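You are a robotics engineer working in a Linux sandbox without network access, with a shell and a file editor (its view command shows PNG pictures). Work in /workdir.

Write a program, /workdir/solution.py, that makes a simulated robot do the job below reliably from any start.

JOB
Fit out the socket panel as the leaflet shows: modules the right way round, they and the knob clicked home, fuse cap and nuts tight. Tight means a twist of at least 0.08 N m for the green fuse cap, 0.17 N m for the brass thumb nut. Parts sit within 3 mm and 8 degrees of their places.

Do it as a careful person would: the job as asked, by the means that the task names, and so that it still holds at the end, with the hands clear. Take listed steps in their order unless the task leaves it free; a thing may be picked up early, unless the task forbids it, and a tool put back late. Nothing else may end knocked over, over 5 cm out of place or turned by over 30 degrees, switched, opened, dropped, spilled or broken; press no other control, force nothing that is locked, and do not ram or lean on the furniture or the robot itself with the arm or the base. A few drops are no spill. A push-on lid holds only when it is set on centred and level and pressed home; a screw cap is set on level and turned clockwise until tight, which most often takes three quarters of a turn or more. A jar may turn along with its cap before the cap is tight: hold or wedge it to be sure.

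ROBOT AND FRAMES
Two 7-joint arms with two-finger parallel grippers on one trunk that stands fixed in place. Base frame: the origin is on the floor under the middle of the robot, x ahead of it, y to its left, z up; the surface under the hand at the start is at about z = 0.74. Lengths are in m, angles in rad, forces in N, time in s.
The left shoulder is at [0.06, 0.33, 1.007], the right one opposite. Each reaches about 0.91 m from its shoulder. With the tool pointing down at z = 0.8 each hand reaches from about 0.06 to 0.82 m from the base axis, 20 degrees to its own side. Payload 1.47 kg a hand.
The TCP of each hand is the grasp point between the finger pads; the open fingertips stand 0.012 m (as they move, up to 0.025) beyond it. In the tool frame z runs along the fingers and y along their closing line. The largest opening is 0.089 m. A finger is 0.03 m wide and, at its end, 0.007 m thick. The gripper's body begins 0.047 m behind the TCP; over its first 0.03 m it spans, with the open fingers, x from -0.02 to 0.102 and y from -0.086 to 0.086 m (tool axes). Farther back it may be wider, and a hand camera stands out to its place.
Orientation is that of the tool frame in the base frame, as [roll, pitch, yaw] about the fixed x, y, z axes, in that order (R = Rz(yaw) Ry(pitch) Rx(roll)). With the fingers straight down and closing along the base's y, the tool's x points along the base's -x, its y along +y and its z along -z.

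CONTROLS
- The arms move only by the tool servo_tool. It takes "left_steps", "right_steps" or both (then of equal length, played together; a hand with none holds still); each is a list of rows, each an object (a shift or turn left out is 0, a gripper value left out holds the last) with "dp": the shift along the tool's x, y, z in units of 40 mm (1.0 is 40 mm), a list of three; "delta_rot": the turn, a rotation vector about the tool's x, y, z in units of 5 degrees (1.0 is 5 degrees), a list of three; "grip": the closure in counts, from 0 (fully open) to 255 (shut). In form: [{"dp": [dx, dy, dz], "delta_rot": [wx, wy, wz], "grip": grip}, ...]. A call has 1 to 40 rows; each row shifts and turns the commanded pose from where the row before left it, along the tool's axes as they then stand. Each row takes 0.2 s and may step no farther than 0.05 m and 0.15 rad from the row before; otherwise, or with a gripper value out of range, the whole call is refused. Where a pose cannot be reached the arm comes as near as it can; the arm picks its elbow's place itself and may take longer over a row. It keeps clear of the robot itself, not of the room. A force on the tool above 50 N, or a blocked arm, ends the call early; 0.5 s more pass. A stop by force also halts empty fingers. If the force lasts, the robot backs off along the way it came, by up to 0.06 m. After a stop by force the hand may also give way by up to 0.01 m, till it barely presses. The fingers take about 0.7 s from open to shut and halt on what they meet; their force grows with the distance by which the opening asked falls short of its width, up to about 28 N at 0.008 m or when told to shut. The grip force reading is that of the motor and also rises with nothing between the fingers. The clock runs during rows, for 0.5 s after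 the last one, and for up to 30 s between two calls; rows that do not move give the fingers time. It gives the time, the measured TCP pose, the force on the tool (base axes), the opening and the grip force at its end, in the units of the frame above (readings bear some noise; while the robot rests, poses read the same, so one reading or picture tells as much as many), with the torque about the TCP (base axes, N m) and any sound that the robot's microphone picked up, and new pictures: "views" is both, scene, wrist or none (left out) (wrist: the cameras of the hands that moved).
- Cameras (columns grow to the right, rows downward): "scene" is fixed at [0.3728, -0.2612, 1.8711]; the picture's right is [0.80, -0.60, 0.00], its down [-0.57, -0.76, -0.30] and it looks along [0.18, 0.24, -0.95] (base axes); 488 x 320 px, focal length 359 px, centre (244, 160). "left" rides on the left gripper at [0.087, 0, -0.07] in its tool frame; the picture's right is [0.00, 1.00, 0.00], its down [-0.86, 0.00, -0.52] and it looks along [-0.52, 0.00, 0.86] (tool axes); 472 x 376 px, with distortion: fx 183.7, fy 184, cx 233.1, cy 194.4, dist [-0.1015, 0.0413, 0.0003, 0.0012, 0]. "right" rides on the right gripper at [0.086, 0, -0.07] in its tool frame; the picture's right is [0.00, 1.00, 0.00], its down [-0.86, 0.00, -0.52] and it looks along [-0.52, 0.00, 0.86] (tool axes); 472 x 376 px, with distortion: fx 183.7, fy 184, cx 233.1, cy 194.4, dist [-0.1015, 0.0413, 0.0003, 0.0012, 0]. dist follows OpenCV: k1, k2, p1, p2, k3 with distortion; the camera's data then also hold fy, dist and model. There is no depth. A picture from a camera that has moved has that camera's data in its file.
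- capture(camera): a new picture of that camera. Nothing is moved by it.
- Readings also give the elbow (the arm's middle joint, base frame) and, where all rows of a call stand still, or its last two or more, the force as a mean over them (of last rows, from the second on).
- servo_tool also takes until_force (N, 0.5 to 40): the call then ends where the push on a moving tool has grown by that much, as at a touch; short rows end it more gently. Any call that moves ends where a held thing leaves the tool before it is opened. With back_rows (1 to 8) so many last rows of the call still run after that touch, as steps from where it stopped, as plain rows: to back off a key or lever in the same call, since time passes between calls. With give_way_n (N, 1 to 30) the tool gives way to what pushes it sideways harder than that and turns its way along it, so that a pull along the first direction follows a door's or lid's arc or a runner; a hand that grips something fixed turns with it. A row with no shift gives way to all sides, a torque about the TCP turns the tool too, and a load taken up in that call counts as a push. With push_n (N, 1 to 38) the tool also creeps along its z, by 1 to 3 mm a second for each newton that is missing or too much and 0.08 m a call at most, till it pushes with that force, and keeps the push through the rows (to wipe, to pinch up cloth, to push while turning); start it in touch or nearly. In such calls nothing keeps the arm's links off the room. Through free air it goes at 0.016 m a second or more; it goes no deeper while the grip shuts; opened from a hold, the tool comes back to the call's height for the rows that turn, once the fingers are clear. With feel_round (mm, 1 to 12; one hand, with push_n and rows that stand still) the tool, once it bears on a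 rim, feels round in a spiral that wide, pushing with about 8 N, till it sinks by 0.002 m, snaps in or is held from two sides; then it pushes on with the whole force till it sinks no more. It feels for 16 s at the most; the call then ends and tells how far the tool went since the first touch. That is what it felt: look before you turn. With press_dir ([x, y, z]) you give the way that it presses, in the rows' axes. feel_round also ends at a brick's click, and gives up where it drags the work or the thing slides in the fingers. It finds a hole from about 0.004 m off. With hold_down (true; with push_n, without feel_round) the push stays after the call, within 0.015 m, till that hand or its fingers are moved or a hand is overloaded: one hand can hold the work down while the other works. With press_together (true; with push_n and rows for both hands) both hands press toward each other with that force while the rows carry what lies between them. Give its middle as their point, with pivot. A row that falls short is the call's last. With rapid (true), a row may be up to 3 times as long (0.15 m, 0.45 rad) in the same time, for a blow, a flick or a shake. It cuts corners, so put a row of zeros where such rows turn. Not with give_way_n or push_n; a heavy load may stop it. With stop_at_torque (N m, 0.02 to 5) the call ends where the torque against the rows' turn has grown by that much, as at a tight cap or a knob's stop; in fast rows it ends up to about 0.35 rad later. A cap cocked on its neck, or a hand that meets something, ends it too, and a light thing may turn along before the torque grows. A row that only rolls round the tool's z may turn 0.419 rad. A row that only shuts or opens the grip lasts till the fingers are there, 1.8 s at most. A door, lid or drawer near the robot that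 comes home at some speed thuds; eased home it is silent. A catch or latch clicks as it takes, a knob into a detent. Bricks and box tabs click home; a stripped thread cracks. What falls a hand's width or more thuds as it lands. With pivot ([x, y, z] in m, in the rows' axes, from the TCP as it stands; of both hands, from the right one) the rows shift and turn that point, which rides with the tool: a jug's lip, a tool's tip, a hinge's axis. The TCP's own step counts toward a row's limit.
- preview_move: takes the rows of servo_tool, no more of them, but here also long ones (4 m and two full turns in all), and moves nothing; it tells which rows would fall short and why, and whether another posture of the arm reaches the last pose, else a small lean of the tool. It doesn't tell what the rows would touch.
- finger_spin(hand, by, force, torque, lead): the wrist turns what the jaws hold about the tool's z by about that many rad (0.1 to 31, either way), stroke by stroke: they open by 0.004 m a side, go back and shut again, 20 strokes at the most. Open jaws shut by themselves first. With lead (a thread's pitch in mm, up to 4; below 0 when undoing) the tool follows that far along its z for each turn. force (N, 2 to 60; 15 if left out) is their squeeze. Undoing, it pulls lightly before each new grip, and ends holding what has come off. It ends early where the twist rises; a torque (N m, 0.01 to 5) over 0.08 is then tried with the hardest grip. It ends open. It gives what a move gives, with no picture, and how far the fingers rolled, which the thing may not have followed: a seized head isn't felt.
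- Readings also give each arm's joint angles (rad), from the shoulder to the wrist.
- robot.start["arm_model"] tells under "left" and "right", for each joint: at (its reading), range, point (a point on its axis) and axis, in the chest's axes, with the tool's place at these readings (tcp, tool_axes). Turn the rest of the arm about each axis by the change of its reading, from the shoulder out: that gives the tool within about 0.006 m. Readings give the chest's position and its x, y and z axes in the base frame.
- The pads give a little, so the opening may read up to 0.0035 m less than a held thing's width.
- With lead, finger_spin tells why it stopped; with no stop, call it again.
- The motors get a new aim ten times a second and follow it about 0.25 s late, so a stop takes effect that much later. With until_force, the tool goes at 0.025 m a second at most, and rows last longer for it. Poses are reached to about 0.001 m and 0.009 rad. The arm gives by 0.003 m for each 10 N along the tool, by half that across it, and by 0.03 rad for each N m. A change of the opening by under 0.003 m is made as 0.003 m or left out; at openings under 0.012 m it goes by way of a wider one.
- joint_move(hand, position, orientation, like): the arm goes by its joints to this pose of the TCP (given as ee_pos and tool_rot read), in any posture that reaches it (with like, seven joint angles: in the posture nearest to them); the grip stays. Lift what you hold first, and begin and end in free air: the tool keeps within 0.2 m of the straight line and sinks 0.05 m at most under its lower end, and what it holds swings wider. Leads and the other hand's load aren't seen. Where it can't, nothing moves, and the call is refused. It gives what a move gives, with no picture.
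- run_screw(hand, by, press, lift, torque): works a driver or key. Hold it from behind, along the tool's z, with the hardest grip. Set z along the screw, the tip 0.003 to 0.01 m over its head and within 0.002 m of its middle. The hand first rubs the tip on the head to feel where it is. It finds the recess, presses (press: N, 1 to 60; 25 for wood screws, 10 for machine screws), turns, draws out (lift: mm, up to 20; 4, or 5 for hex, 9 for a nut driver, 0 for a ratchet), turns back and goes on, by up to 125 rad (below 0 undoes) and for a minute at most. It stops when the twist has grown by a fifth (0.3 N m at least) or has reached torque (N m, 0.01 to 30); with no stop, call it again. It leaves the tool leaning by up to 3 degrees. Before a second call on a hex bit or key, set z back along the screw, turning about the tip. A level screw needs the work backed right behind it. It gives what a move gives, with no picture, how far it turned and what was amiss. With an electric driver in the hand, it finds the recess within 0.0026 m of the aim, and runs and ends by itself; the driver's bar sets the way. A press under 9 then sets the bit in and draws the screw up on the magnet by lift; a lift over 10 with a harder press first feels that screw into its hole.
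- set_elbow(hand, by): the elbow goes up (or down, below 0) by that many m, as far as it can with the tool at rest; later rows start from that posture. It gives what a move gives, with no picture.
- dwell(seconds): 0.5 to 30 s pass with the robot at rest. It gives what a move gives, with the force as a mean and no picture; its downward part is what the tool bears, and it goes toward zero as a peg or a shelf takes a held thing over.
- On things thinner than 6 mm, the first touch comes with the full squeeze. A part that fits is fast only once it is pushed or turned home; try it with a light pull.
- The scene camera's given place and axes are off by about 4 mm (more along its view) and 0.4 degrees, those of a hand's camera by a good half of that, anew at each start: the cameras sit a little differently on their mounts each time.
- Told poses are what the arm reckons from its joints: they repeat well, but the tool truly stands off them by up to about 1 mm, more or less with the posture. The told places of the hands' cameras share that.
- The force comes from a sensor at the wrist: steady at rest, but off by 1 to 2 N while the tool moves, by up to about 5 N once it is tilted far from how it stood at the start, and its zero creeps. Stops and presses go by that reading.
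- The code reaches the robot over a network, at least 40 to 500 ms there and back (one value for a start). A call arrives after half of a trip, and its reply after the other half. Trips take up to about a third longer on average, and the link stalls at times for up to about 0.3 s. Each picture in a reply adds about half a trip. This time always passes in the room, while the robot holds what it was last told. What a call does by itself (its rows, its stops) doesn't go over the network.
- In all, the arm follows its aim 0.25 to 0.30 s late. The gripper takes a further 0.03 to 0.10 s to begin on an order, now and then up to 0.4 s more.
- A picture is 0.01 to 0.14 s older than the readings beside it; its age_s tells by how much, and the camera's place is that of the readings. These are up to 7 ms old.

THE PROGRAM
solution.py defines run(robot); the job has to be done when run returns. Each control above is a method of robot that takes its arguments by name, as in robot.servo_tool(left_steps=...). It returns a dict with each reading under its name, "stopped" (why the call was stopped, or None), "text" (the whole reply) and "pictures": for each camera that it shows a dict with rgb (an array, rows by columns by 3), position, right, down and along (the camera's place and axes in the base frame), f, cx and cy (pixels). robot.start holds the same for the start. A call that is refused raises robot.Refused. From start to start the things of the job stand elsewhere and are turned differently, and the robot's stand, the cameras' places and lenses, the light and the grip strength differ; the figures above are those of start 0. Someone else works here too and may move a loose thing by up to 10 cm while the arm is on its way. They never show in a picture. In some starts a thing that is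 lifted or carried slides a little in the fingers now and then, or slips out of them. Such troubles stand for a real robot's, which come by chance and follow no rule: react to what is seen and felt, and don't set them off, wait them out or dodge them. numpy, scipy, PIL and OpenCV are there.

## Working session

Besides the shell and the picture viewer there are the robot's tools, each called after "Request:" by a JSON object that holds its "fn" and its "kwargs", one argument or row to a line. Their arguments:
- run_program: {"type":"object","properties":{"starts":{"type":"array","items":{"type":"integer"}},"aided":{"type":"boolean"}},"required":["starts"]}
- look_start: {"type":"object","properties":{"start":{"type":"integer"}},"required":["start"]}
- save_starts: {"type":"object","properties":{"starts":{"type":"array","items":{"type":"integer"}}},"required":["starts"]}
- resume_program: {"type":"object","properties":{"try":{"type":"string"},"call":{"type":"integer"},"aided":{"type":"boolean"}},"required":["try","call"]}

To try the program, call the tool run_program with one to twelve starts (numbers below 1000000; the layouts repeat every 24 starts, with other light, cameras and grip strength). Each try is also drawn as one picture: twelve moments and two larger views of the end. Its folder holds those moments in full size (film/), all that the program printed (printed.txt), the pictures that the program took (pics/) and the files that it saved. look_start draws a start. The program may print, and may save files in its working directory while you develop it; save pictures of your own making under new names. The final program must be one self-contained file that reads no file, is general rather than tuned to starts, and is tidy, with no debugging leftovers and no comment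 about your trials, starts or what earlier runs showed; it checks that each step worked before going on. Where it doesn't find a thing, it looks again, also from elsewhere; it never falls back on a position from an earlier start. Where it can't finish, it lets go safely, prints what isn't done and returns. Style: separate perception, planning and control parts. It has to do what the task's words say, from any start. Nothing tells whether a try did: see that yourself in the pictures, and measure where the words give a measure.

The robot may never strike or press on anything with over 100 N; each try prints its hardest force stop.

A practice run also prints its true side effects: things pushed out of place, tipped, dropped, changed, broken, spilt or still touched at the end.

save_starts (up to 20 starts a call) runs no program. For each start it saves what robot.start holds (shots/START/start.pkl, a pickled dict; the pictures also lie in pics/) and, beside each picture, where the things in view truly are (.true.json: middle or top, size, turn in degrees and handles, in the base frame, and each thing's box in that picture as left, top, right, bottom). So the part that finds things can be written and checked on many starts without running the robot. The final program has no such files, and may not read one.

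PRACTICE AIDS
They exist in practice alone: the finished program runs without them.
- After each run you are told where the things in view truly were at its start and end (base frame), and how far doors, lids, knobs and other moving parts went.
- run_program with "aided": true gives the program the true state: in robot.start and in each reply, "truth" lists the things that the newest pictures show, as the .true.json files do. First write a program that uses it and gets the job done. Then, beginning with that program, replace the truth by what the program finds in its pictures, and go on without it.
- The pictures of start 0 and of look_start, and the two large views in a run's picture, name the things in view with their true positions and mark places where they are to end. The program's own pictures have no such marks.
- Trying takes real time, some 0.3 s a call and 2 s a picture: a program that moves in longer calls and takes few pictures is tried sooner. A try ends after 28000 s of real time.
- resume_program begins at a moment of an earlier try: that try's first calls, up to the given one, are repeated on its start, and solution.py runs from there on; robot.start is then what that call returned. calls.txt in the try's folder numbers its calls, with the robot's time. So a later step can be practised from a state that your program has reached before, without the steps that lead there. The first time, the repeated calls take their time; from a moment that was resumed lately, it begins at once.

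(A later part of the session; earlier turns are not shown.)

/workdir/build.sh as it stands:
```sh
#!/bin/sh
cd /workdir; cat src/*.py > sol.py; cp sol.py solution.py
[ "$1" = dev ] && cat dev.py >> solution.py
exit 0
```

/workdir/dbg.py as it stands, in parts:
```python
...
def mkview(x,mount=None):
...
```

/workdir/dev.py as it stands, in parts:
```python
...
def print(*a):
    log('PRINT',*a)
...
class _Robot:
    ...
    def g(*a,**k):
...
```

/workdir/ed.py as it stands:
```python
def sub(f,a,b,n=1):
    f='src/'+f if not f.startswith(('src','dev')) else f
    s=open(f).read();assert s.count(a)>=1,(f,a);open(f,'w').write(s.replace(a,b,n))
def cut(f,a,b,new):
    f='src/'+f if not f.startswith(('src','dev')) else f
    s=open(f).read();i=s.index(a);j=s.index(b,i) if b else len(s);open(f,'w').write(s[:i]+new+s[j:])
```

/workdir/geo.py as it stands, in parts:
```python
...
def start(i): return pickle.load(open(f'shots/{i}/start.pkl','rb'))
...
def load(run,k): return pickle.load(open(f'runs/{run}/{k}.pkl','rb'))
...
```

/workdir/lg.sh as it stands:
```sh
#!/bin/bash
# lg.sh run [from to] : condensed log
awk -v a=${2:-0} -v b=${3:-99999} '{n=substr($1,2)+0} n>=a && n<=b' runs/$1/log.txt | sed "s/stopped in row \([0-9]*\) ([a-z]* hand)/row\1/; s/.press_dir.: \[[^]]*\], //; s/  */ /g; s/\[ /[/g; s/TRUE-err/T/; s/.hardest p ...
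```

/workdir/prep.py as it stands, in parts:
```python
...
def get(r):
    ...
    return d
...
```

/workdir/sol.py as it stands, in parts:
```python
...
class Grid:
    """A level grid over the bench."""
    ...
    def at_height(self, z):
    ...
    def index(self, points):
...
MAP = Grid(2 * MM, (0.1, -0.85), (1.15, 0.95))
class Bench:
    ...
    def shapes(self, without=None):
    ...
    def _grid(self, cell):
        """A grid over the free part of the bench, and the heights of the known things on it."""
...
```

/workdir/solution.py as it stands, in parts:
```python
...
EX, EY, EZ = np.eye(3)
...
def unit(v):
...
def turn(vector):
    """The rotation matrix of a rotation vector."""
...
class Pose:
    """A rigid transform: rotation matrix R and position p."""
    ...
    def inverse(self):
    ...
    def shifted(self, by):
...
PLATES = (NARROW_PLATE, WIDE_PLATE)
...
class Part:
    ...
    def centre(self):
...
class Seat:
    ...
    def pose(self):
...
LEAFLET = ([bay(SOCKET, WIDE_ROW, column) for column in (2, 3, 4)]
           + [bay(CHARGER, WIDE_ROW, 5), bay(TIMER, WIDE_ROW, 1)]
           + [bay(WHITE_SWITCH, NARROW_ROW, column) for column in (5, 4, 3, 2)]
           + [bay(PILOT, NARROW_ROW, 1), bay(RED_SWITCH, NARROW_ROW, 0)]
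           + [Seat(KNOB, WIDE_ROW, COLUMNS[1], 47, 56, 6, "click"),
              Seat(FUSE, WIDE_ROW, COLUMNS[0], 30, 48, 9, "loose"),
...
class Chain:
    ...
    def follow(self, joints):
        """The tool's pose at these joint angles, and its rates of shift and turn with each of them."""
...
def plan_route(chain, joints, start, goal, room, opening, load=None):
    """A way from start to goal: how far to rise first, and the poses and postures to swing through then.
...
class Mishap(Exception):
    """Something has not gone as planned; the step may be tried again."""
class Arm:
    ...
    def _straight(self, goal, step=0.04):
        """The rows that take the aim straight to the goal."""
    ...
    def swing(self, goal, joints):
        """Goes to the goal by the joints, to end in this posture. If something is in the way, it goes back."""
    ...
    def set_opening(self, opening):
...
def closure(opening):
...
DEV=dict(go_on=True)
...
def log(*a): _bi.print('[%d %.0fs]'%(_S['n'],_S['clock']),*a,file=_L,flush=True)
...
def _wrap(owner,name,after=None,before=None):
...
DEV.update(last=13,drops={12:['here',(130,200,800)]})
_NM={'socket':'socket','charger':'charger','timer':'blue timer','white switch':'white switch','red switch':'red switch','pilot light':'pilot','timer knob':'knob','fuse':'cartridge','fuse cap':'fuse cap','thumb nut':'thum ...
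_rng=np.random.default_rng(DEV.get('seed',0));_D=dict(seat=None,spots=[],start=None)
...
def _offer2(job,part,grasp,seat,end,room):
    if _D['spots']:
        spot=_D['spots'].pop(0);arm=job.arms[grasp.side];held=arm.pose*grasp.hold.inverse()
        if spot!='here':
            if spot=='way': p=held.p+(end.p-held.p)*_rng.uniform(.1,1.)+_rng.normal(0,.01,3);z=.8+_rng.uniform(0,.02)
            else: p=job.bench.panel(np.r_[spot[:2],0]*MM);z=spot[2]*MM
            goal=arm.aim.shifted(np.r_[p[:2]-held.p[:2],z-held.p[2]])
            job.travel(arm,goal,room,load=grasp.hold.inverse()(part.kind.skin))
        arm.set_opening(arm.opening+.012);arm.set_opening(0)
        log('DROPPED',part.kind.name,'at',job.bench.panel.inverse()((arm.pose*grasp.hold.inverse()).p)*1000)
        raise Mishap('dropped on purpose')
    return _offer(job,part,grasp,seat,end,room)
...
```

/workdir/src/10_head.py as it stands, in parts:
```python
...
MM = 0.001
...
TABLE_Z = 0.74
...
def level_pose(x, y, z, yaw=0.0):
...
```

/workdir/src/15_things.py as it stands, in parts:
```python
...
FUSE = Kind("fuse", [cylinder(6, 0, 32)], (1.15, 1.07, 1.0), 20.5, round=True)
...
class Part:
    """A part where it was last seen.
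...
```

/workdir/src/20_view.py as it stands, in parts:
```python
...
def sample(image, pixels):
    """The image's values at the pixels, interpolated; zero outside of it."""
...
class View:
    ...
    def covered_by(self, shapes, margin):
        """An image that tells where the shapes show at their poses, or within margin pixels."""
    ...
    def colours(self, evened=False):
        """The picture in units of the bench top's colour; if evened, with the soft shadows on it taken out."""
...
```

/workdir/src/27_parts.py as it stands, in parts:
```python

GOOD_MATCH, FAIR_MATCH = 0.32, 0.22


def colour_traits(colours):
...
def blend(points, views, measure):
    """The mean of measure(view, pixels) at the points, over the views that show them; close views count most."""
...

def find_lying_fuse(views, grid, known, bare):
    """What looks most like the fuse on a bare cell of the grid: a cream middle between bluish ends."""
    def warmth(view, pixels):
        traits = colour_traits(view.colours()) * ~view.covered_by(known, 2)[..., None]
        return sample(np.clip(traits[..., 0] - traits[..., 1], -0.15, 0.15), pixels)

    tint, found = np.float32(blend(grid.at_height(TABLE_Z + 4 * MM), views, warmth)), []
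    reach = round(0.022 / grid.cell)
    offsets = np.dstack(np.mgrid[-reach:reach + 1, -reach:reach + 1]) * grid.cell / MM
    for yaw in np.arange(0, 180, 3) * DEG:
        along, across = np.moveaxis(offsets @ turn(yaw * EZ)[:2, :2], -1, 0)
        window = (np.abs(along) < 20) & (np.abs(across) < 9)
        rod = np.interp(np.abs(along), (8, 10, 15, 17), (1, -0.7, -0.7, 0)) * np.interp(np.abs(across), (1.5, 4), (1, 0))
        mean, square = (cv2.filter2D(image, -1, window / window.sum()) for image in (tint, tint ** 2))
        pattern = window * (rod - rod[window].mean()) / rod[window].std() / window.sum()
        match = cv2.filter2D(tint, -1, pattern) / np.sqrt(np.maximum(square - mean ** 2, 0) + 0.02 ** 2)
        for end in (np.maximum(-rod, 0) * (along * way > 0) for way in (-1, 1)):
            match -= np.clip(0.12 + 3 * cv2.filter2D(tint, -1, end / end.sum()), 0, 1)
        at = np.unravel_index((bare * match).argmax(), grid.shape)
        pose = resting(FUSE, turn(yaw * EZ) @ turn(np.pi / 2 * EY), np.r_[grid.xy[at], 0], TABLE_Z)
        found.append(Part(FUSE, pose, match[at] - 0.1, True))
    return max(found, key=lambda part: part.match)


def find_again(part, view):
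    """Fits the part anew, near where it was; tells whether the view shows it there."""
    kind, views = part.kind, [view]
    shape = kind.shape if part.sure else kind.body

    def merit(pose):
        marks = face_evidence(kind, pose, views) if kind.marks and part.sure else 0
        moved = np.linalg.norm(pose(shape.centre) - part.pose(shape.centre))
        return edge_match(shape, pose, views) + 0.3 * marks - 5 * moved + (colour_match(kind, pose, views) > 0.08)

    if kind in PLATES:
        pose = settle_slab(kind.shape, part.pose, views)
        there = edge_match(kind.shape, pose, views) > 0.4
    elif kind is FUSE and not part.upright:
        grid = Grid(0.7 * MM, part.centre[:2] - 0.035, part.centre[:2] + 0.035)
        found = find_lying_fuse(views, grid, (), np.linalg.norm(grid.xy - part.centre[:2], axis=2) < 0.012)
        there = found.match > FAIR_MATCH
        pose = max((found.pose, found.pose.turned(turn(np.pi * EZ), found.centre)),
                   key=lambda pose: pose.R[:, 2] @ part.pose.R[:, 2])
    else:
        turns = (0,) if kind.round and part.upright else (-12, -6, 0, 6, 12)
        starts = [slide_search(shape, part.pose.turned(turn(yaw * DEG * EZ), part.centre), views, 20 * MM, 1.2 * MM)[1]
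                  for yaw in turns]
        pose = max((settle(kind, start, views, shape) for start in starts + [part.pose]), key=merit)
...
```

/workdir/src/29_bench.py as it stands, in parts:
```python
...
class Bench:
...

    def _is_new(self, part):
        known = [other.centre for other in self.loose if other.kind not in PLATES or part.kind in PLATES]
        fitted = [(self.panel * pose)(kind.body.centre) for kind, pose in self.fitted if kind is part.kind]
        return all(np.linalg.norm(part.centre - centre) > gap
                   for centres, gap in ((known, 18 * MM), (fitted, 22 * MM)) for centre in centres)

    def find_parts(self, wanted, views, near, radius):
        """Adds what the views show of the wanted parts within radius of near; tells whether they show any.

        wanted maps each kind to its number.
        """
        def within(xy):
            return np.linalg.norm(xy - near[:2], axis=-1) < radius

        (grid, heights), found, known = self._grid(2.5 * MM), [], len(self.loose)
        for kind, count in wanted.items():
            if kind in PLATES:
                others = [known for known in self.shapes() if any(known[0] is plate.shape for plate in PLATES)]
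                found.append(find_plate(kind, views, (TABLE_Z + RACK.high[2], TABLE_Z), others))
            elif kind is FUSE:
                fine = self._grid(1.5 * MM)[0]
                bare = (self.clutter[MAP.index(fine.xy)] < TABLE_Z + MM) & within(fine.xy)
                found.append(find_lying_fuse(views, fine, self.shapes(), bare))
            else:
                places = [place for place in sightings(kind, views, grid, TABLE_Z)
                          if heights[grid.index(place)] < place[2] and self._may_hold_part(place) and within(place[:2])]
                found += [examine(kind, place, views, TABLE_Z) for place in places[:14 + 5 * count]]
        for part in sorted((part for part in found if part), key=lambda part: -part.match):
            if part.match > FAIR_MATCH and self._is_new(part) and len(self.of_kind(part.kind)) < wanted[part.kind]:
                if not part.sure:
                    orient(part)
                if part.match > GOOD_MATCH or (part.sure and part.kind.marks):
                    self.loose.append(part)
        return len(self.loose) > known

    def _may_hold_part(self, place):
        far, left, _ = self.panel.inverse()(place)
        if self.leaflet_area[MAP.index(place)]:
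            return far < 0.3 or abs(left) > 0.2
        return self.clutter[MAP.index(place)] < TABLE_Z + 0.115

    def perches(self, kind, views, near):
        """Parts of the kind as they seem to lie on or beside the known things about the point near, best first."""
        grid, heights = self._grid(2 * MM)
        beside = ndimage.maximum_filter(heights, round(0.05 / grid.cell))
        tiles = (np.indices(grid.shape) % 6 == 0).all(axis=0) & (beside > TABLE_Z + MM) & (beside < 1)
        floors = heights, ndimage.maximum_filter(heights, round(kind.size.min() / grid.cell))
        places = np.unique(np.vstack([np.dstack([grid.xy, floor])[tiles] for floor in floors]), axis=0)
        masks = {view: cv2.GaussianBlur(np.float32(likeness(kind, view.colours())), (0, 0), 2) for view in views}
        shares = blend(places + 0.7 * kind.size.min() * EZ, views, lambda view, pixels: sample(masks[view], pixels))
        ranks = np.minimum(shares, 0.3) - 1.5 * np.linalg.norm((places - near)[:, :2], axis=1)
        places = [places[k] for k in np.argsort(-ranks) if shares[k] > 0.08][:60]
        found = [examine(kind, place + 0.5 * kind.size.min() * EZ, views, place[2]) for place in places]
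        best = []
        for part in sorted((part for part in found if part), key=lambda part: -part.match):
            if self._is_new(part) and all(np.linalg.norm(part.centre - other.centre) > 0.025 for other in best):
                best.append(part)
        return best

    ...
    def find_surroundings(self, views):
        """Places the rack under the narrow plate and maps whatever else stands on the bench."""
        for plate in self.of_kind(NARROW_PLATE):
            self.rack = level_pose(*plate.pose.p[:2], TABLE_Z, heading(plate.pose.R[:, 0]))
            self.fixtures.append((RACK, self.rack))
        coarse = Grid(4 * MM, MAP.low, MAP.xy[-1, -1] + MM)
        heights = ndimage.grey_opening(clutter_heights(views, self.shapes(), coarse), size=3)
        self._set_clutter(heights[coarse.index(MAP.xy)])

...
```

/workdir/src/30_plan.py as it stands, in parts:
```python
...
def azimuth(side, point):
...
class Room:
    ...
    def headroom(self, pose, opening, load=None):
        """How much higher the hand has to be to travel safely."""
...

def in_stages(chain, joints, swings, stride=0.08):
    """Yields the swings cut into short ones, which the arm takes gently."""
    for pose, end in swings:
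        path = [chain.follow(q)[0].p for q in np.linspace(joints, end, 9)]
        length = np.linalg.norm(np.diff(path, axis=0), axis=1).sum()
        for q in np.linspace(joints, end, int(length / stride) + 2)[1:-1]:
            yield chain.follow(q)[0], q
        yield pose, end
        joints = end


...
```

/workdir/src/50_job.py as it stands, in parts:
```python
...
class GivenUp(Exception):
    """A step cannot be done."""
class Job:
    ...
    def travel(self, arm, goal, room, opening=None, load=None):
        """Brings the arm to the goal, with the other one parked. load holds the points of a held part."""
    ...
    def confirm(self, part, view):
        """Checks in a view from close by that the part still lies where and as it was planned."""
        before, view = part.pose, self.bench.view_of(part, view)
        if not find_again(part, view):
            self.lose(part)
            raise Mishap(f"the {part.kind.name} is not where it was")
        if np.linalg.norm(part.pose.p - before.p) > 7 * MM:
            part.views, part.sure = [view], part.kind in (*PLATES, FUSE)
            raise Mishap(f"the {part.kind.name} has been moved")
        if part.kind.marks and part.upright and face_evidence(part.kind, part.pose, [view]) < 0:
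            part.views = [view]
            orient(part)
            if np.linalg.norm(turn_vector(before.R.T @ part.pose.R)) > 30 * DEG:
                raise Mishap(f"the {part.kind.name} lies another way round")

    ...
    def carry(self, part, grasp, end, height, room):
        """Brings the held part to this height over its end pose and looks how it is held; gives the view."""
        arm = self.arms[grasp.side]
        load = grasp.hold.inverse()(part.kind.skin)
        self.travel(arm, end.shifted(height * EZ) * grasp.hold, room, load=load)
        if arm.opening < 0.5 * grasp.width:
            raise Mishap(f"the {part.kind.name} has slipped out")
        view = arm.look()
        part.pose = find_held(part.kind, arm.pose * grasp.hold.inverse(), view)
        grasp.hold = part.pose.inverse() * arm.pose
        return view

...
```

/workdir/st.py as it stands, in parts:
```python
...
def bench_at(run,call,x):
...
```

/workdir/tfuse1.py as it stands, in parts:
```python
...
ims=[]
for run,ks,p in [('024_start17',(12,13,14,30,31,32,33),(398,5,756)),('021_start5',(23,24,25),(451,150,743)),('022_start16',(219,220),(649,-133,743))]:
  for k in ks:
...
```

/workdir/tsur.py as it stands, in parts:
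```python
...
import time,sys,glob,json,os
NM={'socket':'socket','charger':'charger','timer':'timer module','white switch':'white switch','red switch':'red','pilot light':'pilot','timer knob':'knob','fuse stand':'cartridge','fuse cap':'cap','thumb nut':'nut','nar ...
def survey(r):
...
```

View /workdir/v/a.png

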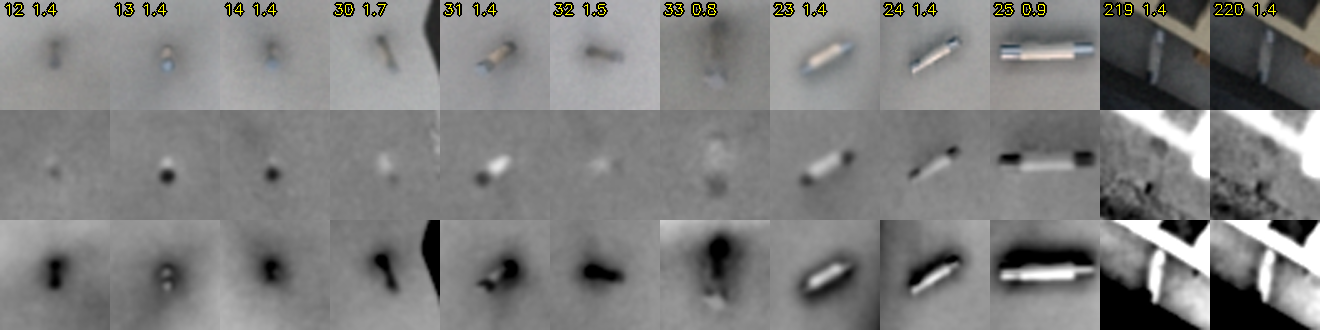

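```bash
cd /workdir && cat > e.py <<'E'
from ed import *
cut('27_parts.py','def find_lying_fuse(','    reach = round(0.022','''def trait_map(views, points, known, weights, limit):
    """A weighted sum of the colour traits at the points, kept within limit, with the known shapes blanked."""
    def measure(view, pixels):
        traits = colour_traits(view.colours()) * ~view.covered_by(known, 2)[..., None]
        return sample(np.clip(traits @ np.float32(weights), -limit, limit), pixels)

    return np.float32(blend(points, views, measure))


def find_standing_fuse(views, grid, known, bare):
    """What looks most like the fuse standing on a bare cell of the grid: a bluish top over a dark foot."""
    dips = []
    for z, weights, limit, size in ((2 * MM, LIGHTNESS, 1.0, 0.02), (31.5 * MM, WARMTH, 0.15, 0.011)):
        image = trait_map(views, grid.at_height(TABLE_Z + z), known, weights, limit)
        image = ndimage.gaussian_filter(image, 1.5 * MM / grid.cell)
        width = 2 * round(size / grid.cell / 2) + 1
        dips.append(np.minimum(*(ndimage.black_tophat(image, size) for size in ((1, width), (width, 1)))))
    match = bare * np.sqrt(np.minimum(dips[0], 6 * dips[1]) * np.minimum(dips[1], dips[0]))
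    at = np.unravel_index(match.argmax(), grid.shape)
    return Part(FUSE, level_pose(*grid.xy[at], TABLE_Z), np.tanh(6 * match[at]), True)


def find_lying_fuse(views, grid, known, bare):
    """What looks most like the fuse lying on a bare cell of the grid: a cream middle between bluish ends."""
    tint, found = trait_map(views, grid.at_height(TABLE_Z + 4 * MM), known, WARMTH, 0.15), []
''')
sub('27_parts.py','''GOOD_MATCH, FAIR_MATCH = 0.32, 0.22
''','''GOOD_MATCH, FAIR_MATCH = 0.32, 0.22
WARMTH, LIGHTNESS = (1, -1, 0), (0, 0, 1)  # weights of the colour traits
''')
E
python e.py; ./build.sh; cat > tfuse2.py <<'E'
from st import *
C=[('024_start17',420,[(12,13,14),(15,16,17),(18,19,20),(24,25,26),(30,31,32),(34,35,36),(33,)],(398,5,756)),('024_start17',420,[(5,6,7),(1,2,3)],(691,220,776)),('021_start5',9999,[(23,24),(23,24,25),(25,),(26,27,28),(44,45,46)],(450,150,743)),('022_start16',1100,[(219,220,221),(222,223,224)],(649,-133,743))]
for run,call,sets,p in C:
  for ids in sets:
    X=[load(run,'v%03d'%k) for k in ids];V=[mkview(x,x['mount']) for x in X];b=bench_at(run,call,X[0]);b.loose=[q for q in b.loose if q.kind is not FUSE];P=np.array(p)*MM
    if len(ids)>1: g=b._grid(1.5*MM)[0];bare=(b.clutter[MAP.index(g.xy)]<TABLE_Z+MM)&(np.linalg.norm(g.xy-P[:2],axis=2)<.25);kn=b.shapes()
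    else: g=Grid(.7*MM,P[:2]-.035,P[:2]+.035);bare=np.linalg.norm(g.xy-P[:2],axis=2)<.012;kn=()
    far=bare&(np.linalg.norm(g.xy-P[:2],axis=2)>.03)
    print(run,ids,[(f.__name__[5:8],'%.2f'%q.match,((q.centre-P)[:2]*1000).round(1).tolist(),'far %.2f'%f(V,g,kn,far).match) for f in (find_standing_fuse,find_lying_fuse) for q in [f(V,g,kn,bare)]])
E
python tfuse2.py
```

```text
024_start17 (12, 13, 14) [('sta', '0.61', [1.3, -0.9], 'far 0.04'), ('lyi', '0.14', [-1.7, 3.6], 'far -0.10')]
024_start17 (15, 16, 17) [('sta', '0.43', [1.3, -0.9], 'far 0.07'), ('lyi', '0.28', [-4.7, -2.4], 'far -0.03')]
024_start17 (18, 19, 20) [('sta', '0.59', [1.3, 0.6], 'far 0.07'), ('lyi', '0.12', [-6.2, -5.4], 'far -0.01')]
024_start17 (24, 25, 26) [('sta', '0.61', [1.3, -0.9], 'far 0.08'), ('lyi', '0.30', [-6.2, -6.9], 'far 0.15')]
024_start17 (30, 31, 32) [('sta', '0.60', [1.3, 0.6], 'far 0.08'), ('lyi', '0.38', [-1.7, -5.4], 'far 0.09')]
024_start17 (34, 35, 36) [('sta', '0.60', [1.3, -0.9], 'far 0.06'), ('lyi', '0.28', [4.3, 5.1], 'far 0.08')]
024_start17 (33,) [('sta', '0.55', [2.1, -1.4], 'far 0.00'), ('lyi', '0.18', [-5.6, 0.7], 'far -0.36')]
024_start17 (5, 6, 7) [('sta', '0.17', [233.3, -85.4], 'far 0.17'), ('lyi', '0.29', [98.3, 46.6], 'far 0.29')]
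024_start17 (1, 2, 3) [('sta', '0.35', [198.8, -94.4], 'far 0.35'), ('lyi', '0.19', [71.3, -73.4], 'far 0.19')]
021_start5 (23, 24) [('sta', '0.35', [11.5, -3.8], 'far 0.05'), ('lyi', '0.55', [1.0, -0.8], 'far 0.18')]
021_start5 (23, 24, 25) [('sta', '0.41', [1.0, -14.3], 'far 0.04'), ('lyi', '0.52', [1.0, -0.8], 'far 0.18')]
021_start5 (25,) [('sta', '0.12', [-0.0, -11.9], 'far 0.00'), ('lyi', '0.48', [1.4, -1.4], 'far -0.27')]
021_start5 (26, 27, 28) [('sta', '0.18', [-6.5, 5.2], 'far 0.09'), ('lyi', '0.48', [1.0, -0.8], 'far -0.06')]
021_start5 (44, 45, 46) [('sta', '0.41', [7.0, -0.8], 'far 0.08'), ('lyi', '0.52', [-2.0, -0.8], 'far 0.20')]
022_start16 (219, 220, 221) [('sta', '0.43', [-16.2, -164.6], 'far 0.43'), ('lyi', '0.31', [-68.7, -200.6], 'far 0.31')]
022_start16 (222, 223, 224) [('sta', '0.20', [21.3, -8.6], 'far 0.13'), ('lyi', '0.40', [-86.7, -218.6], 'far 0.40')]
```

```bash
cd /workdir && cat > e.py <<'E'
from ed import *
cut('29_bench.py','    def _is_new(','    def find_parts(','''    def _is_new(self, part):
        """Whether the part is not one of the known ones, nor inside one; a thick part may lie in a plate's window."""
        thickness = part.kind.size.min()
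        for other in self.loose + [Part(kind, self.panel * pose) for kind, pose in self.fitted]:
            if other.kind is part.kind and np.linalg.norm(other.centre - part.centre) < 22 * MM:
                return False
            outside = (other.kind.solids[0].planes @ np.r_[other.pose.inverse()(part.centre), 1]).max()
            if outside < 0.3 * thickness and not (other.kind in PLATES and thickness > other.kind.size[2]):
                return False
        return True

''')
sub('29_bench.py','found.append(find_lying_fuse(views, fine, self.shapes(), bare))','found.append(find_fuse(views, fine, self.shapes(), bare))')
sub('27_parts.py','def find_again(','''def find_fuse(views, grid, known, bare):
    found = [finder(views, grid, known, bare) for finder in (find_lying_fuse, find_standing_fuse)]
    return max(found, key=lambda part: part.match)


def find_again(''')
sub('27_parts.py','''    elif kind is FUSE and not part.upright:''','''    elif kind is FUSE:''')
sub('27_parts.py','''found = find_lying_fuse(views, grid, (), ''','''found = find_fuse(views, grid, (), ''')
sub('50_job.py','''        if np.linalg.norm(part.pose.p - before.p) > 7 * MM:
''','''        if np.linalg.norm(part.pose.p - before.p) > 7 * MM or part.pose.R[:, 2] @ before.R[:, 2] < 0.5:
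''')
E
python e.py; ./build.sh; cat > exp_slip.py <<'E'
_NM={'socket':'socket','charger':'charger','timer':'blue timer','white switch':'white switch','red switch':'red switch','pilot light':'pilot','timer knob':'knob','fuse':'cartridge','fuse cap':'fuse cap','thumb nut':'thumb','narrow plate':'narrow cover','wide plate':'wide cover'}
_D=dict(left=0,rng=None)
_offer=Job.offer
def _offer2(job,part,grasp,seat,end,room):
    if _D['left']:
        _D['left']-=1;arm=job.arms[grasp.side];rng=_D['rng']=_D['rng'] or np.random.default_rng(int(arm.pose.p[0]*1e5)+DEV.get('seed',0))
        load=grasp.hold.inverse()(part.kind.skin);goal=end.shifted(((seat.rim-seat.foot)*MM+.016)*EZ)*grasp.hold
        rise,swings=plan_route(arm.chain,arm.joints,arm.pose,goal,room,arm.opening,load)
        if rise: arm.rise(rise)
        f=rng.uniform(*DEV.get('span',(.05,.92)));q0,q1=arm.joints,swings[0][1]
        q=q0+f*(q1-q0);a=arm.chain.follow(q)[0];d=unit(arm.chain.follow(q+.01*(q1-q0))[0].p-a.p)
        arm.swing(a,q);v=rng.uniform(.03,.12)
        rows=arm._straight(arm.aim.shifted(d*v*.6),v*.2+1e-4);rows[0]['grip']=closure(arm.opening+.012);arm.rows(rows);arm.rise(.02);arm.set_opening(0)
        log('DROPPED',part.kind.name,'at',job.bench.panel.inverse()((a*grasp.hold.inverse()).p)*1000)
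        raise Mishap('dropped on purpose')
    return _offer(job,part,grasp,seat,end,room)
Job.offer=_offer2
_wrap(Job,'search',lambda r,c,s,kind,near=None:log('TRUTH',[(t['centre'],t['yaw'],t['tilt']) for t in _S['truth'] if _NM.get(kind.name,'?') in t['name']]))
_fill3=Job.fill
def _fill4(job,seat):
    k=LEAFLET.index(seat)
    if seat in job.done or k not in DEV.get('only',range(20)): return
    _D.update(left=DEV['drops'].get(k,0));_S['skips']=min(_S.get('skips',0),0);_D['n0']=_S['n']
    _fill3(job,seat)
Job.fill=_fill4
_adv=Job.advance
def _adv2(job,seat,failed):
    if _S['n']-_D['n0']>DEV.get('calls',170): raise GivenUp('too long')
    return _adv(job,seat,failed)
Job.advance=_adv2
E
./build.sh dev; echo "DEV.update(only=[12],drops={12:1},span=(.05,.8))" >> solution.py; cat exp_slip.py >> solution.py; python tsur.py 023_start18 017_start11
```

```text
023_start18 20 20s nae0.74 wie0.73 tib0.62 tht0.59? sot0.59 fup0.59 sot0.57 sot0.55 reh0.55 tht0.54 fud0.54 pit0.52 tir0.49 tht0.48? chr0.47 whh0.46 tht0.46? whh0.43 whh0.39 whh0.39 MISSING []
017_start11 20 19s wie0.69 nae0.69 fup0.59 whh0.58 tib0.57 sot0.55 sot0.55 whh0.54~ reh0.53 tht0.53 tht0.52? tht0.50 tht0.50? fud0.49 whh0.47 sot0.45 tir0.45 pit0.44 chr0.36 whh0.34 MISSING []
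```

Request:
{"fn": "run_program", "kwargs": {
  "starts": [0,1,2,3],
  "aided": true
}}

```text
start 0: the program ran to its end; ended at 142 s after 75 calls; force stops 0; side effects: none; picture: runs/025_start0/film.png
truly, at the start (base frame, m): narrow cover plate middle [0.682, -0.01, 0.756], turned -90.0 degrees; wide cover plate middle [0.762, -0.01, 0.756], turned -90.0 degrees; white socket module middle [0.443, -0.286, 0.756], turned -91.0 degrees; white socket module middle [0.586, -0.395, 0.756], turned -94.0 degrees; white socket module middle [0.613, -0.328, 0.756], turned -126.0 degrees; grey charger module middle [0.624, -0.466, 0.756], turned -134.0 degrees; blue timer module middle [0.685, -0.307, 0.761], turned -82.0 degrees; white switch module middle [0.454, 0.239, 0.757], turned -102.0 degrees; white switch module middle [0.532, 0.363, 0.751], turned 172.0 degrees; white switch module middle [0.584, 0.215, 0.751], turned 62.0 degrees; white switch module middle [0.61, 0.349, 0.751], turned 48.0 degrees; red switch module middle [0.637, 0.28, 0.757], turned -94.0 degrees; amber pilot light middle [0.388, 0.081, 0.749], turned 170.0 degrees; black timer knob middle [0.685, -0.397, 0.748], turned 81.0 degrees; green fuse cap middle [0.765, 0.337, 0.754], turned 122.0 degrees; brass thumb nut middle [0.779, -0.283, 0.746], turned 20.0 degrees
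truly, at the end (base frame, m): white cartridge fuse middle [0.596, 0.112, 0.786], turned 90.0 degrees; narrow cover plate middle [0.682, -0.01, 0.756], turned -90.0 degrees; wide cover plate middle [0.762, -0.01, 0.756], turned -90.0 degrees; white socket module middle [0.443, -0.286, 0.756], turned -91.0 degrees; white socket module middle [0.586, -0.395, 0.756], turned -94.0 degrees; white socket module middle [0.613, -0.328, 0.756], turned -126.0 degrees; grey charger module middle [0.624, -0.466, 0.756], turned -134.0 degrees; blue timer module middle [0.685, -0.307, 0.761], turned -82.0 degrees; white switch module middle [0.454, 0.239, 0.757], turned -102.0 degrees; white switch module middle [0.532, 0.363, 0.751], turned 172.0 degrees; white switch module middle [0.584, 0.215, 0.751], turned 62.0 degrees; white switch module middle [0.61, 0.349, 0.751], turned 48.0 degrees; red switch module middle [0.637, 0.28, 0.757], turned -94.0 degrees; amber pilot light middle [0.388, 0.081, 0.749], turned 170.0 degrees; black timer knob middle [0.685, -0.397, 0.748], turned 81.0 degrees; green fuse cap middle [0.765, 0.337, 0.754], turned 122.0 degrees
[75] Not fitted: socket, socket, socket, charger, timer, white switch, white switch, white switch, white switch, pilot light, red switch, timer knob, fuse cap, narrow plate, wide plate, thumb nut, thumb nut, thumb nut, thumb nut.
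done 1 calls 75 views 18 clock 142.0 real 151 elbow y -0.3521 retries 1

start 1: the program ran to its end; ended at 148 s after 72 calls; force stops 0; side effects: none; picture: runs/025_start1/film.png
truly, at the start (base frame, m): white cartridge fuse middle [0.767, 0.285, 0.76], turned 85.0 degrees; narrow cover plate middle [0.7, -0.03, 0.756], turned -90.0 degrees; wide cover plate middle [0.78, -0.03, 0.756], turned -90.0 degrees; white socket module middle [0.48, -0.328, 0.756], turned -71.0 degrees; white socket module middle [0.54, -0.409, 0.756], turned -101.0 degrees; white socket module middle [0.613, -0.317, 0.756], turned -90.0 degrees; grey charger module middle [0.544, -0.511, 0.756], turned -131.0 degrees; blue timer module middle [0.621, -0.383, 0.761], turned -109.0 degrees; white switch module middle [0.509, 0.284, 0.757], turned -66.0 degrees; white switch module middle [0.584, 0.382, 0.751], turned -106.0 degrees; white switch module middle [0.602, 0.227, 0.751], turned 45.0 degrees; white switch module middle [0.648, 0.343, 0.757], turned -74.0 degrees; red switch module middle [0.668, 0.213, 0.751], turned -172.0 degrees; amber pilot light middle [0.649, 0.037, 0.749], turned -135.0 degrees; black timer knob middle [0.621, -0.443, 0.748], turned 95.0 degrees; green fuse cap middle [0.626, 0.291, 0.754], turned -22.0 degrees
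truly, at the end (base frame, m): white cartridge fuse middle [0.596, 0.113, 0.786], turned 51.0 degrees; narrow cover plate middle [0.7, -0.03, 0.756], turned -90.0 degrees; wide cover plate middle [0.78, -0.03, 0.756], turned -90.0 degrees; white socket module middle [0.48, -0.328, 0.756], turned -71.0 degrees; white socket module middle [0.54, -0.409, 0.756], turned -101.0 degrees; white socket module middle [0.613, -0.317, 0.756], turned -90.0 degrees; grey charger module middle [0.544, -0.511, 0.756], turned -131.0 degrees; blue timer module middle [0.621, -0.383, 0.761], turned -109.0 degrees; white switch module middle [0.509, 0.284, 0.757], turned -66.0 degrees; white switch module middle [0.584, 0.382, 0.751], turned -106.0 degrees; white switch module middle [0.602, 0.227, 0.751], turned 45.0 degrees; white switch module middle [0.648, 0.343, 0.757], turned -74.0 degrees; red switch module middle [0.668, 0.213, 0.751], turned -172.0 degrees; amber pilot light middle [0.649, 0.037, 0.749], turned -135.0 degrees; black timer knob middle [0.621, -0.443, 0.748], turned 95.0 degrees; green fuse cap middle [0.626, 0.291, 0.754], turned -22.0 degrees
[72] Not fitted: socket, socket, socket, charger, timer, white switch, white switch, white switch, white switch, pilot light, red switch, timer knob, fuse cap, narrow plate, wide plate, thumb nut, thumb nut, thumb nut, thumb nut.
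done 1 calls 72 views 18 clock 148.4 real 148 elbow y -0.3561 retries 1

start 2: the program ran to its end; ended at 326 s after 164 calls; force stops 0; side effects: none; picture: runs/025_start2/film.png
truly, at the start (base frame, m): white cartridge fuse middle [0.715, 0.233, 0.76], turned 111.0 degrees; narrow cover plate middle [0.7, -0.08, 0.756], turned -90.0 degrees; wide cover plate middle [0.78, -0.08, 0.756], turned -90.0 degrees; white socket module middle [0.412, -0.363, 0.756], turned -85.0 degrees; white socket module middle [0.511, -0.346, 0.756], turned -93.0 degrees; white socket module middle [0.602, -0.387, 0.756], turned -57.0 degrees; grey charger module middle [0.604, -0.492, 0.756], turned 145.0 degrees; blue timer module middle [0.671, -0.395, 0.761], turned -95.0 degrees; white switch module middle [0.466, 0.2, 0.757], turned -127.0 degrees; white switch module middle [0.48, 0.306, 0.751], turned 81.0 degrees; white switch module middle [0.537, 0.192, 0.751], turned 48.0 degrees; white switch module middle [0.683, 0.297, 0.751], turned 69.0 degrees; red switch module middle [0.642, 0.195, 0.751], turned 48.0 degrees; amber pilot light middle [0.42, 0.302, 0.749], turned -114.0 degrees; black timer knob middle [0.725, -0.496, 0.748], turned -1.0 degrees; green fuse cap middle [0.86, 0.179, 0.754], turned -61.0 degrees
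truly, at the end (base frame, m): white cartridge fuse middle [0.667, 0.17, 0.743], turned -144.0 degrees; narrow cover plate middle [0.7, -0.08, 0.756], turned -90.0 degrees; wide cover plate middle [0.78, -0.08, 0.756], turned -90.0 degrees; white socket module middle [0.412, -0.363, 0.756], turned -85.0 degrees; white socket module middle [0.511, -0.346, 0.756], turned -93.0 degrees; white socket module middle [0.602, -0.387, 0.756], turned -57.0 degrees; grey charger module middle [0.604, -0.492, 0.756], turned 145.0 degrees; blue timer module middle [0.671, -0.395, 0.761], turned -95.0 degrees; white switch module middle [0.466, 0.2, 0.757], turned -127.0 degrees; white switch module middle [0.48, 0.306, 0.751], turned 81.0 degrees; white switch module middle [0.537, 0.192, 0.751], turned 48.0 degrees; white switch module middle [0.683, 0.297, 0.751], turned 69.0 degrees; red switch module middle [0.641, 0.196, 0.751], turned 48.0 degrees; amber pilot light middle [0.42, 0.302, 0.749], turned -114.0 degrees; black timer knob middle [0.725, -0.496, 0.748], turned -1.0 degrees; green fuse cap middle [0.86, 0.179, 0.754], turned -61.0 degrees
[162] SKIP the fuse at 142 mm in the wide row could not be fitted
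[164] Not fitted: socket, socket, socket, charger, timer, white switch, white switch, white switch, white switch, pilot light, red switch, timer knob, fuse, fuse cap, narrow plate, wide plate, thumb nut, thumb nut, thumb nut, thumb nut.
done 0 calls 164 views 43 clock 326.0 real 287 elbow y -0.3711 retries 16

start 3: the program ran to its end; ended at 380 s after 208 calls; force stops 0; side effects: none; picture: runs/025_start3/film.png
truly, at the start (base frame, m): white cartridge fuse middle [0.777, 0.364, 0.76], turned 76.0 degrees; narrow cover plate middle [0.695, 0.105, 0.756], turned -88.0 degrees; wide cover plate middle [0.775, 0.108, 0.756], turned -88.0 degrees; white socket module middle [0.507, -0.143, 0.756], turned -55.0 degrees; white socket module middle [0.454, -0.247, 0.756], turned -128.0 degrees; white socket module middle [0.599, -0.161, 0.756], turned 80.0 degrees; grey charger module middle [0.622, -0.245, 0.756], turned 148.0 degrees; blue timer module middle [0.69, -0.151, 0.761], turned -53.0 degrees; white switch module middle [0.456, 0.296, 0.757], turned -61.0 degrees; white switch module middle [0.474, 0.391, 0.757], turned -57.0 degrees; white switch module middle [0.577, 0.405, 0.757], turned -92.0 degrees; white switch module middle [0.521, 0.463, 0.757], turned -78.0 degrees; red switch module middle [0.643, 0.38, 0.757], turned -98.0 degrees; amber pilot light middle [0.516, 0.344, 0.749], turned -20.0 degrees; black timer knob middle [0.672, -0.356, 0.748], turned -67.0 degrees; green fuse cap middle [0.771, 0.465, 0.754], turned -35.0 degrees
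truly, at the end (base frame, m): narrow cover plate middle [0.695, 0.105, 0.756], turned -87.0 degrees; wide cover plate middle [0.772, 0.104, 0.756], turned -90.0 degrees; white socket module middle [0.507, -0.143, 0.756], turned -55.0 degrees; white socket module middle [0.454, -0.247, 0.756], turned -128.0 degrees; white socket module middle [0.599, -0.161, 0.756], turned 80.0 degrees; grey charger module middle [0.622, -0.245, 0.756], turned 148.0 degrees; blue timer module middle [0.69, -0.151, 0.761], turned -53.0 degrees; white switch module middle [0.456, 0.296, 0.757], turned -61.0 degrees; white switch module middle [0.474, 0.391, 0.757], turned -57.0 degrees; white switch module middle [0.577, 0.405, 0.757], turned -92.0 degrees; white switch module middle [0.521, 0.463, 0.757], turned -78.0 degrees; red switch module middle [0.643, 0.38, 0.757], turned -98.0 degrees; amber pilot light middle [0.516, 0.344, 0.749], turned -20.0 degrees; black timer knob middle [0.672, -0.356, 0.748], turned -67.0 degrees; green fuse cap middle [0.771, 0.465, 0.754], turned -35.0 degrees; brass thumb nut middle [0.776, -0.157, 0.746], turned 74.0 degrees
[206] SKIP the fuse at 142 mm in the wide row could not be fitted
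[208] Not fitted: socket, socket, socket, charger, timer, white switch, white switch, white switch, white switch, pilot light, red switch, timer knob, fuse, fuse cap, narrow plate, wide plate, thumb nut, thumb nut, thumb nut, thumb nut.
done 0 calls 208 views 62 clock 379.5 real 340 elbow y -0.3121 retries 16
```

```bash
cd /workdir && for s in 0 1 2 3; do echo "--- $s"; ./lg.sh 025_start$s 36 95 | grep -v " view " | cut -c1-200 | head -24; done
```

```text
--- 0
36 l 5 {uf: 5} p [715.7 273. 791.6] F [-0.5 0.2 0.3] w19.6 
43 DROPPED fuse at [138.7 266.1 53. ]
43 PRINT Trying again: dropped on purpose.
52 SEARCHED fuse False [(0.49, , array([701.4, 238.2, 756. ]), T [1.4 1.2 0. ] yaw 119.0 tilt 0 foot 0.74)]
52 TRUTH [([0.7, 0.237, 0.756], 119.0, 0)]
52 PLAN left (701.4 238.2 785.5 tw-15 ln0) w6/20 -> (595.7 113.3 815.5 tw-45 ln0) SEATS 0.05
56 AGAIN True 0.27/0.09 d[-1.4 -0.7 0. ] r[0.0, 0.0, 0.0] T [0. 0.5 0. ] yaw 119.0 tilt 0 foot 0.74
58 l 5 {uf: 5} p [699.6 238.4 785.7] F [-0.4 -0.2 0. ] w19.6 
66 HELD 0.42 tool d [0. 0. 0.] r [0. 0. 0.] T [0.2 1. 0.8] yaw 89.0 tilt 1 foot 0.804
66 PANEL [0.4 0.3 -0. ] 0.14
68 l 14 {uf: 4} p [596.1 114.1 815.7] F [-0.4 0.1 0.4] w6.0 [row14: TOUCH]
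68 OFFERED d[0.5 0.1 0. ] r[0.06, -0.06, -0.05]
73 l 13 {uf: 3} p [596.3 113. 825.8] F [-0.5 0.2 0.8] w0.0 [row13: TOUCH]
75 PRINT Not fitted: socket, socket, socket, charger, timer, white switch, white switch, white switch, white switch, pilot light, red switch, timer knob, fuse cap, narrow plate, wide plate, thumb nut,
--- 1
36 l 5 {uf: 5} p [764.2 284.6 791.8] F [0.1 -0.2 -0.2] w19.5 
43 DROPPED fuse at [146.5 229.3 64. ]
43 PRINT Trying again: dropped on purpose.
51 SEARCHED fuse False [(0.48, , array([707.6, 198.7, 756. ]), T [-1.4 -2.3 0. ] yaw 79.0 tilt 0 foot 0.74)]
51 TRUTH [([0.709, 0.201, 0.756], 79.0, 0)]
51 PLAN left (704.3 199.5 789.2 tw-15 ln20) w6/20 -> (593.6 115.1 819.2 tw-45 ln20) SEATS 0.09
54 AGAIN True 0.27/0.09 d[2.8 1.4 0. ] r[0.0, 0.0, 0.0] T [1.4 -0.9 0. ] yaw 79.0 tilt 0 foot 0.74
56 l 5 {uf: 5} p [707.4 201.5 789.2] F [0.2 0.1 0. ] w19.5 
63 HELD 0.40 tool d [0. 0. 0.] r [0. 0. 0.] T [0.9 -1.3 0.3] yaw 50.0 tilt 1 foot 0.803
63 PANEL [0. -0.7 -0. ] 0.05
65 l 13 {uf: 4} p [594.2 114. 819. ] F [0.4 -0.2 0. ] w6.5 [row13: TOUCH]
65 OFFERED d[0.5 -0.3 -0.1] r[-0.01, 0.02, 0.21]
70 l 13 {uf: 3} p [596.5 112.1 826.7] F [0.2 -0.4 0.4] w0.0 [row13: TOUCH]
72 PRINT Not fitted: socket, socket, socket, charger, timer, white switch, white switch, white switch, white switch, pilot light, red switch, timer knob, fuse cap, narrow plate, wide plate, thumb nut,
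--- 2
36 AGAIN True 0.65/0.87 d[-0. -0.2 -0. ] r[0.0, -0.0, 0.34] T [0.7 -0.4 -2. ] yaw 111.0 tilt 0 foot 0.744
38 l 5 {uf: 5} p [712.4 233.6 791.8] F [-0.1 0.3 0.2] w19.9 
45 DROPPED fuse at [111. 236.1 59.8]
45 PRINT Trying again: dropped on purpose.
54 SEARCHED fuse False [(0.45, , array([667.5, 169.6, 743. ]), T [0.5 -0.4 0. ] yaw -144.0 tilt 90 foot 0.74)]
54 TRUTH [([0.667, 0.17, 0.743], -144.0, 90)]
54 PLAN left (671.4 166.5 765.5 tw-39 ln0) w14/28 askew -> (374.3 -4.8 765.5 tw-75 ln0) relay 3.55
58 AGAIN True 0.24/0.03 d[-6.6 1.7 -3. ] r[94.83, -48.32, -94.83] T [3.3 -11.6 13. ] yaw -144.0 tilt 90 foot 0.74
58 PRINT Trying again: the fuse has been moved.
59 PLAN left (670.3 158.4 785.5 tw-15 ln0) w6/20 -> (596.3 62.7 815.5 tw0 ln0) SEATS 0.05
62 AGAIN True 0.09/0.14 d[-9.7 2.5 3. ] r[-23.51, 87.75, 23.51] T [7.5 -1.1 0. ] yaw -144.0 tilt 90 foot 0.74
62 PRINT Trying again: the fuse has been moved.
63 PLAN left (677.0 164.6 765.2 tw-60 ln-0) w32/46 -> (377.9 -1.3 765.2 tw-15 ln-0) relay 2.83
66 AGAIN True 0.26/0.08 d[16.7 1.7 -3. ] r[23.51, -87.75, -23.51] T [10.3 -7.4 13. ] yaw -144.0 tilt 90 foot 0.74
66 PRINT Trying again: the fuse has been moved.
67 PLAN left (677.3 162.6 785.5 tw15 ln0) w6/20 -> (596.3 62.7 815.5 tw0 ln0) SEATS 0.05
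70 AGAIN True 0.25/0.14 d[-1.1 -7.3 3. ] r[-88.65, 54.33, 88.65] T [1.9 -0.4 0. ] yaw -144.0 tilt 90 foot 0.74
70 PRINT Trying again: the fuse has been moved.
71 PLAN left (673.6 164.5 769.1 tw-48 ln20) w14/28 askew -> (373.1 -7.0 769.1 tw-90 ln20) relay 3.54
74 AGAIN True 0.28/0.00 d[-12.2 12.2 -3. ] r[88.65, -54.33, -88.65] T [-3. -2.5 13. ] yaw -144.0 tilt 90 foot 0.74
74 PRINT Trying again: the fuse has been moved.
75 PLAN left (664.0 164.0 787.8 tw90 ln10) w6/20 -> (592.8 62.7 817.8 tw0 ln10) SEATS 0.09
78 AGAIN True 0.29/0.15 d[9.1 6.3 0. ] r[0.0, 0.0, 0.0] T [6.1 3.8 13. ] yaw -144.0 tilt 90 foot 0.74
78 PRINT Trying again: the fuse has been moved.
--- 3
36 l 5 {uf: 5} p [774.7 360.8 791.8] F [-0.1 0.1 -0.2] w20.0 
43 DROPPED fuse at [123.5 175.1 73.9]
43 PRINT Trying again: dropped on purpose.
52 SEARCHED fuse False [(0.58, , array([724.9, 287.5, 743. ]), T [-1.1 0.5 0. ] yaw 165.0 tilt 90 foot 0.739)]
52 TRUTH [([0.726, 0.287, 0.743], 165.0, 90)]
52 PLAN left (719.8 287.0 768.9 tw6 ln40) w32/46 askew -> (376.3 2.6 768.9 tw210 ln40) relay 10.17
56 AGAIN True 0.30/0.41 d[-2.3 0.3 0. ] r[0.0, -0.0, -6.0] T [-1.8 0.5 0. ] yaw 165.0 tilt 90 foot 0.739
58 l 7 {uf: 5} p [720. 287.9 772.1] F [0.3 0.1 0.1] w47.2 [row7: TOUCH]
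58 PRINT Trying again: the fingers met something on their way to the fuse.
59 PLAN left (719.0 287.5 768.9 tw-0 ln40) w32/46 askew -> (376.3 2.6 768.9 tw210 ln40) relay 10.78
62 AGAIN True 0.32/0.43 d[0. -0. 0.] r[0.0, 0.0, 0.0] T [-1.8 0.5 0. ] yaw 165.0 tilt 90 foot 0.739
64 l 7 {uf: 5} p [719.7 287.5 771.1] F [0.4 -0.2 0.5] w47.2 [row7: TOUCH]
76 SEARCHED fuse False [(0.41, , array([886.9, 143.5, 756. ]), )]
76 TRUTH [([0.735, 0.3, 0.743], 150.0, 90)]
76 PRINT Trying again: the fingers did not close on the fuse as planned.
77 PLAN left (881.1 145.1 789.3 tw-15 ln40) w6/15 -> (591.1 258.9 819.3 tw45 ln40) SEATS 19.19
81 AGAIN False 0.20/0.00 d[0. 0. 0.] r[0.0, 0.0, 0.0] 
92 SEARCHED fuse False [(0.45, , array([891.4, 155.5, 756. ]), )]
92 TRUTH [([0.735, 0.3, 0.743], 150.0, 90)]
92 PRINT Trying again: the fuse is not where it was.
93 PLAN left (885.6 157.1 789.3 tw-15 ln40) w6/11 -> (591.1 258.9 819.3 tw45 ln40) SEATS 24.89
```

```bash
cd /workdir && cat > e.py <<'E'
from ed import *
cut('27_parts.py','def find_fuse(','def find_again(','')
sub('27_parts.py','''        found = find_fuse(views, grid, (), np.linalg.norm(grid.xy - part.centre[:2], axis=2) < 0.012)
''','''        finder = find_standing_fuse if part.upright else find_lying_fuse
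        found = finder(views, grid, (), np.linalg.norm(grid.xy - part.centre[:2], axis=2) < 0.012)
''')
sub('50_job.py',''' or part.pose.R[:, 2] @ before.R[:, 2] < 0.5:''',':')
sub('29_bench.py','''                bare = (self.clutter[MAP.index(fine.xy)] < TABLE_Z + MM) & within(fine.xy)
                found.append(find_fuse(views, fine, self.shapes(), bare))
''','''                bare = (self.clutter[MAP.index(fine.xy)] < TABLE_Z + MM) & possible(fine.at_height(TABLE_Z))
                found += [finder(views, fine, self.shapes(), bare) for finder in (find_lying_fuse, find_standing_fuse)]
''')
sub('29_bench.py','''        def within(xy):
            return np.linalg.norm(xy - near[:2], axis=-1) < radius
''','''        def possible(places):
            far, left, _ = np.moveaxis(self.panel.inverse()(places), -1, 0)
            cells, off_leaflet = MAP.index(places), (far < 0.3) | (np.abs(left) > 0.2)
            free = np.where(self.leaflet_area[cells], off_leaflet, self.clutter[cells] < TABLE_Z + 0.115)
            return free & (np.linalg.norm((places - near)[..., :2], axis=-1) < radius)
''')
sub('29_bench.py','''< place[2] and self._may_hold_part(place) and within(place[:2])]''','''< place[2] and possible(place)]''')
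cut('29_bench.py','    def _may_hold_part(','    def perches(','')
sub('30_plan.py','def in_stages(','''def plan_detour(side, start, goal, bench):
    """The poses by way of which a small part is carried round the loose plates: it would be lost under them."""
    far, left, z = bench.panel.inverse()(start.p)
    if far < 0.07 or abs(left) < 0.2 or not any(part.kind in PLATES for part in bench.loose):
        return []
    place = bench.panel((0.03, np.sign(left) * 0.29, max(z, goal.p[2] - TABLE_Z)))
    return [Pose(turn((azimuth(side, place) - azimuth(side, start.p)) * EZ) @ start.R, place)]


def in_stages(''')
sub('50_job.py','''        load = grasp.hold.inverse()(part.kind.skin)
        self.travel(arm, end.shifted(height * EZ) * grasp.hold, room, load=load)
''','''        load, goal = grasp.hold.inverse()(part.kind.skin), end.shifted(height * EZ) * grasp.hold
        for pose in plan_detour(arm.side, arm.pose, goal, self.bench):
            self.travel(arm, pose.shifted(max(room.headroom(pose, arm.opening, load), 0) * EZ), room, load=load)
        self.travel(arm, goal, room, load=load)
''')
E
python e.py; sed -i 's/v=rng.uniform(.03,.12)/v=rng.uniform(*DEV.get("v",(.03,.12)))/' exp_slip.py; ./build.sh dev; echo "DEV.update(only=[12],drops={12:1},span=(.05,.25),v=(.15,.2),calls=90)" >> solution.py; cat exp_slip.py >> solution.py; python tsur.py 023_start21; for r in runs/01[57]* runs/023*; do grep -H -B1 "left the tool" $r/log.txt 2>/dev/null | grep -c "PRINT" ; done | tr '\n' ' '
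```

```text
023_start21 20 20s nae0.74 wie0.71 tht0.62 fup0.59 tht0.57? pit0.57 reh0.55 whh0.55 fud0.52 tht0.51? tht0.50? sot0.50 sot0.50 whh0.49 sot0.48 whh0.48 tib0.46 whh0.46 tir0.44 chr0.36 MISSING []
0 3 0 0 3 4 1 0 0 0 0 3 0 3 0 1 2 0 0 4 1 1 0 
```

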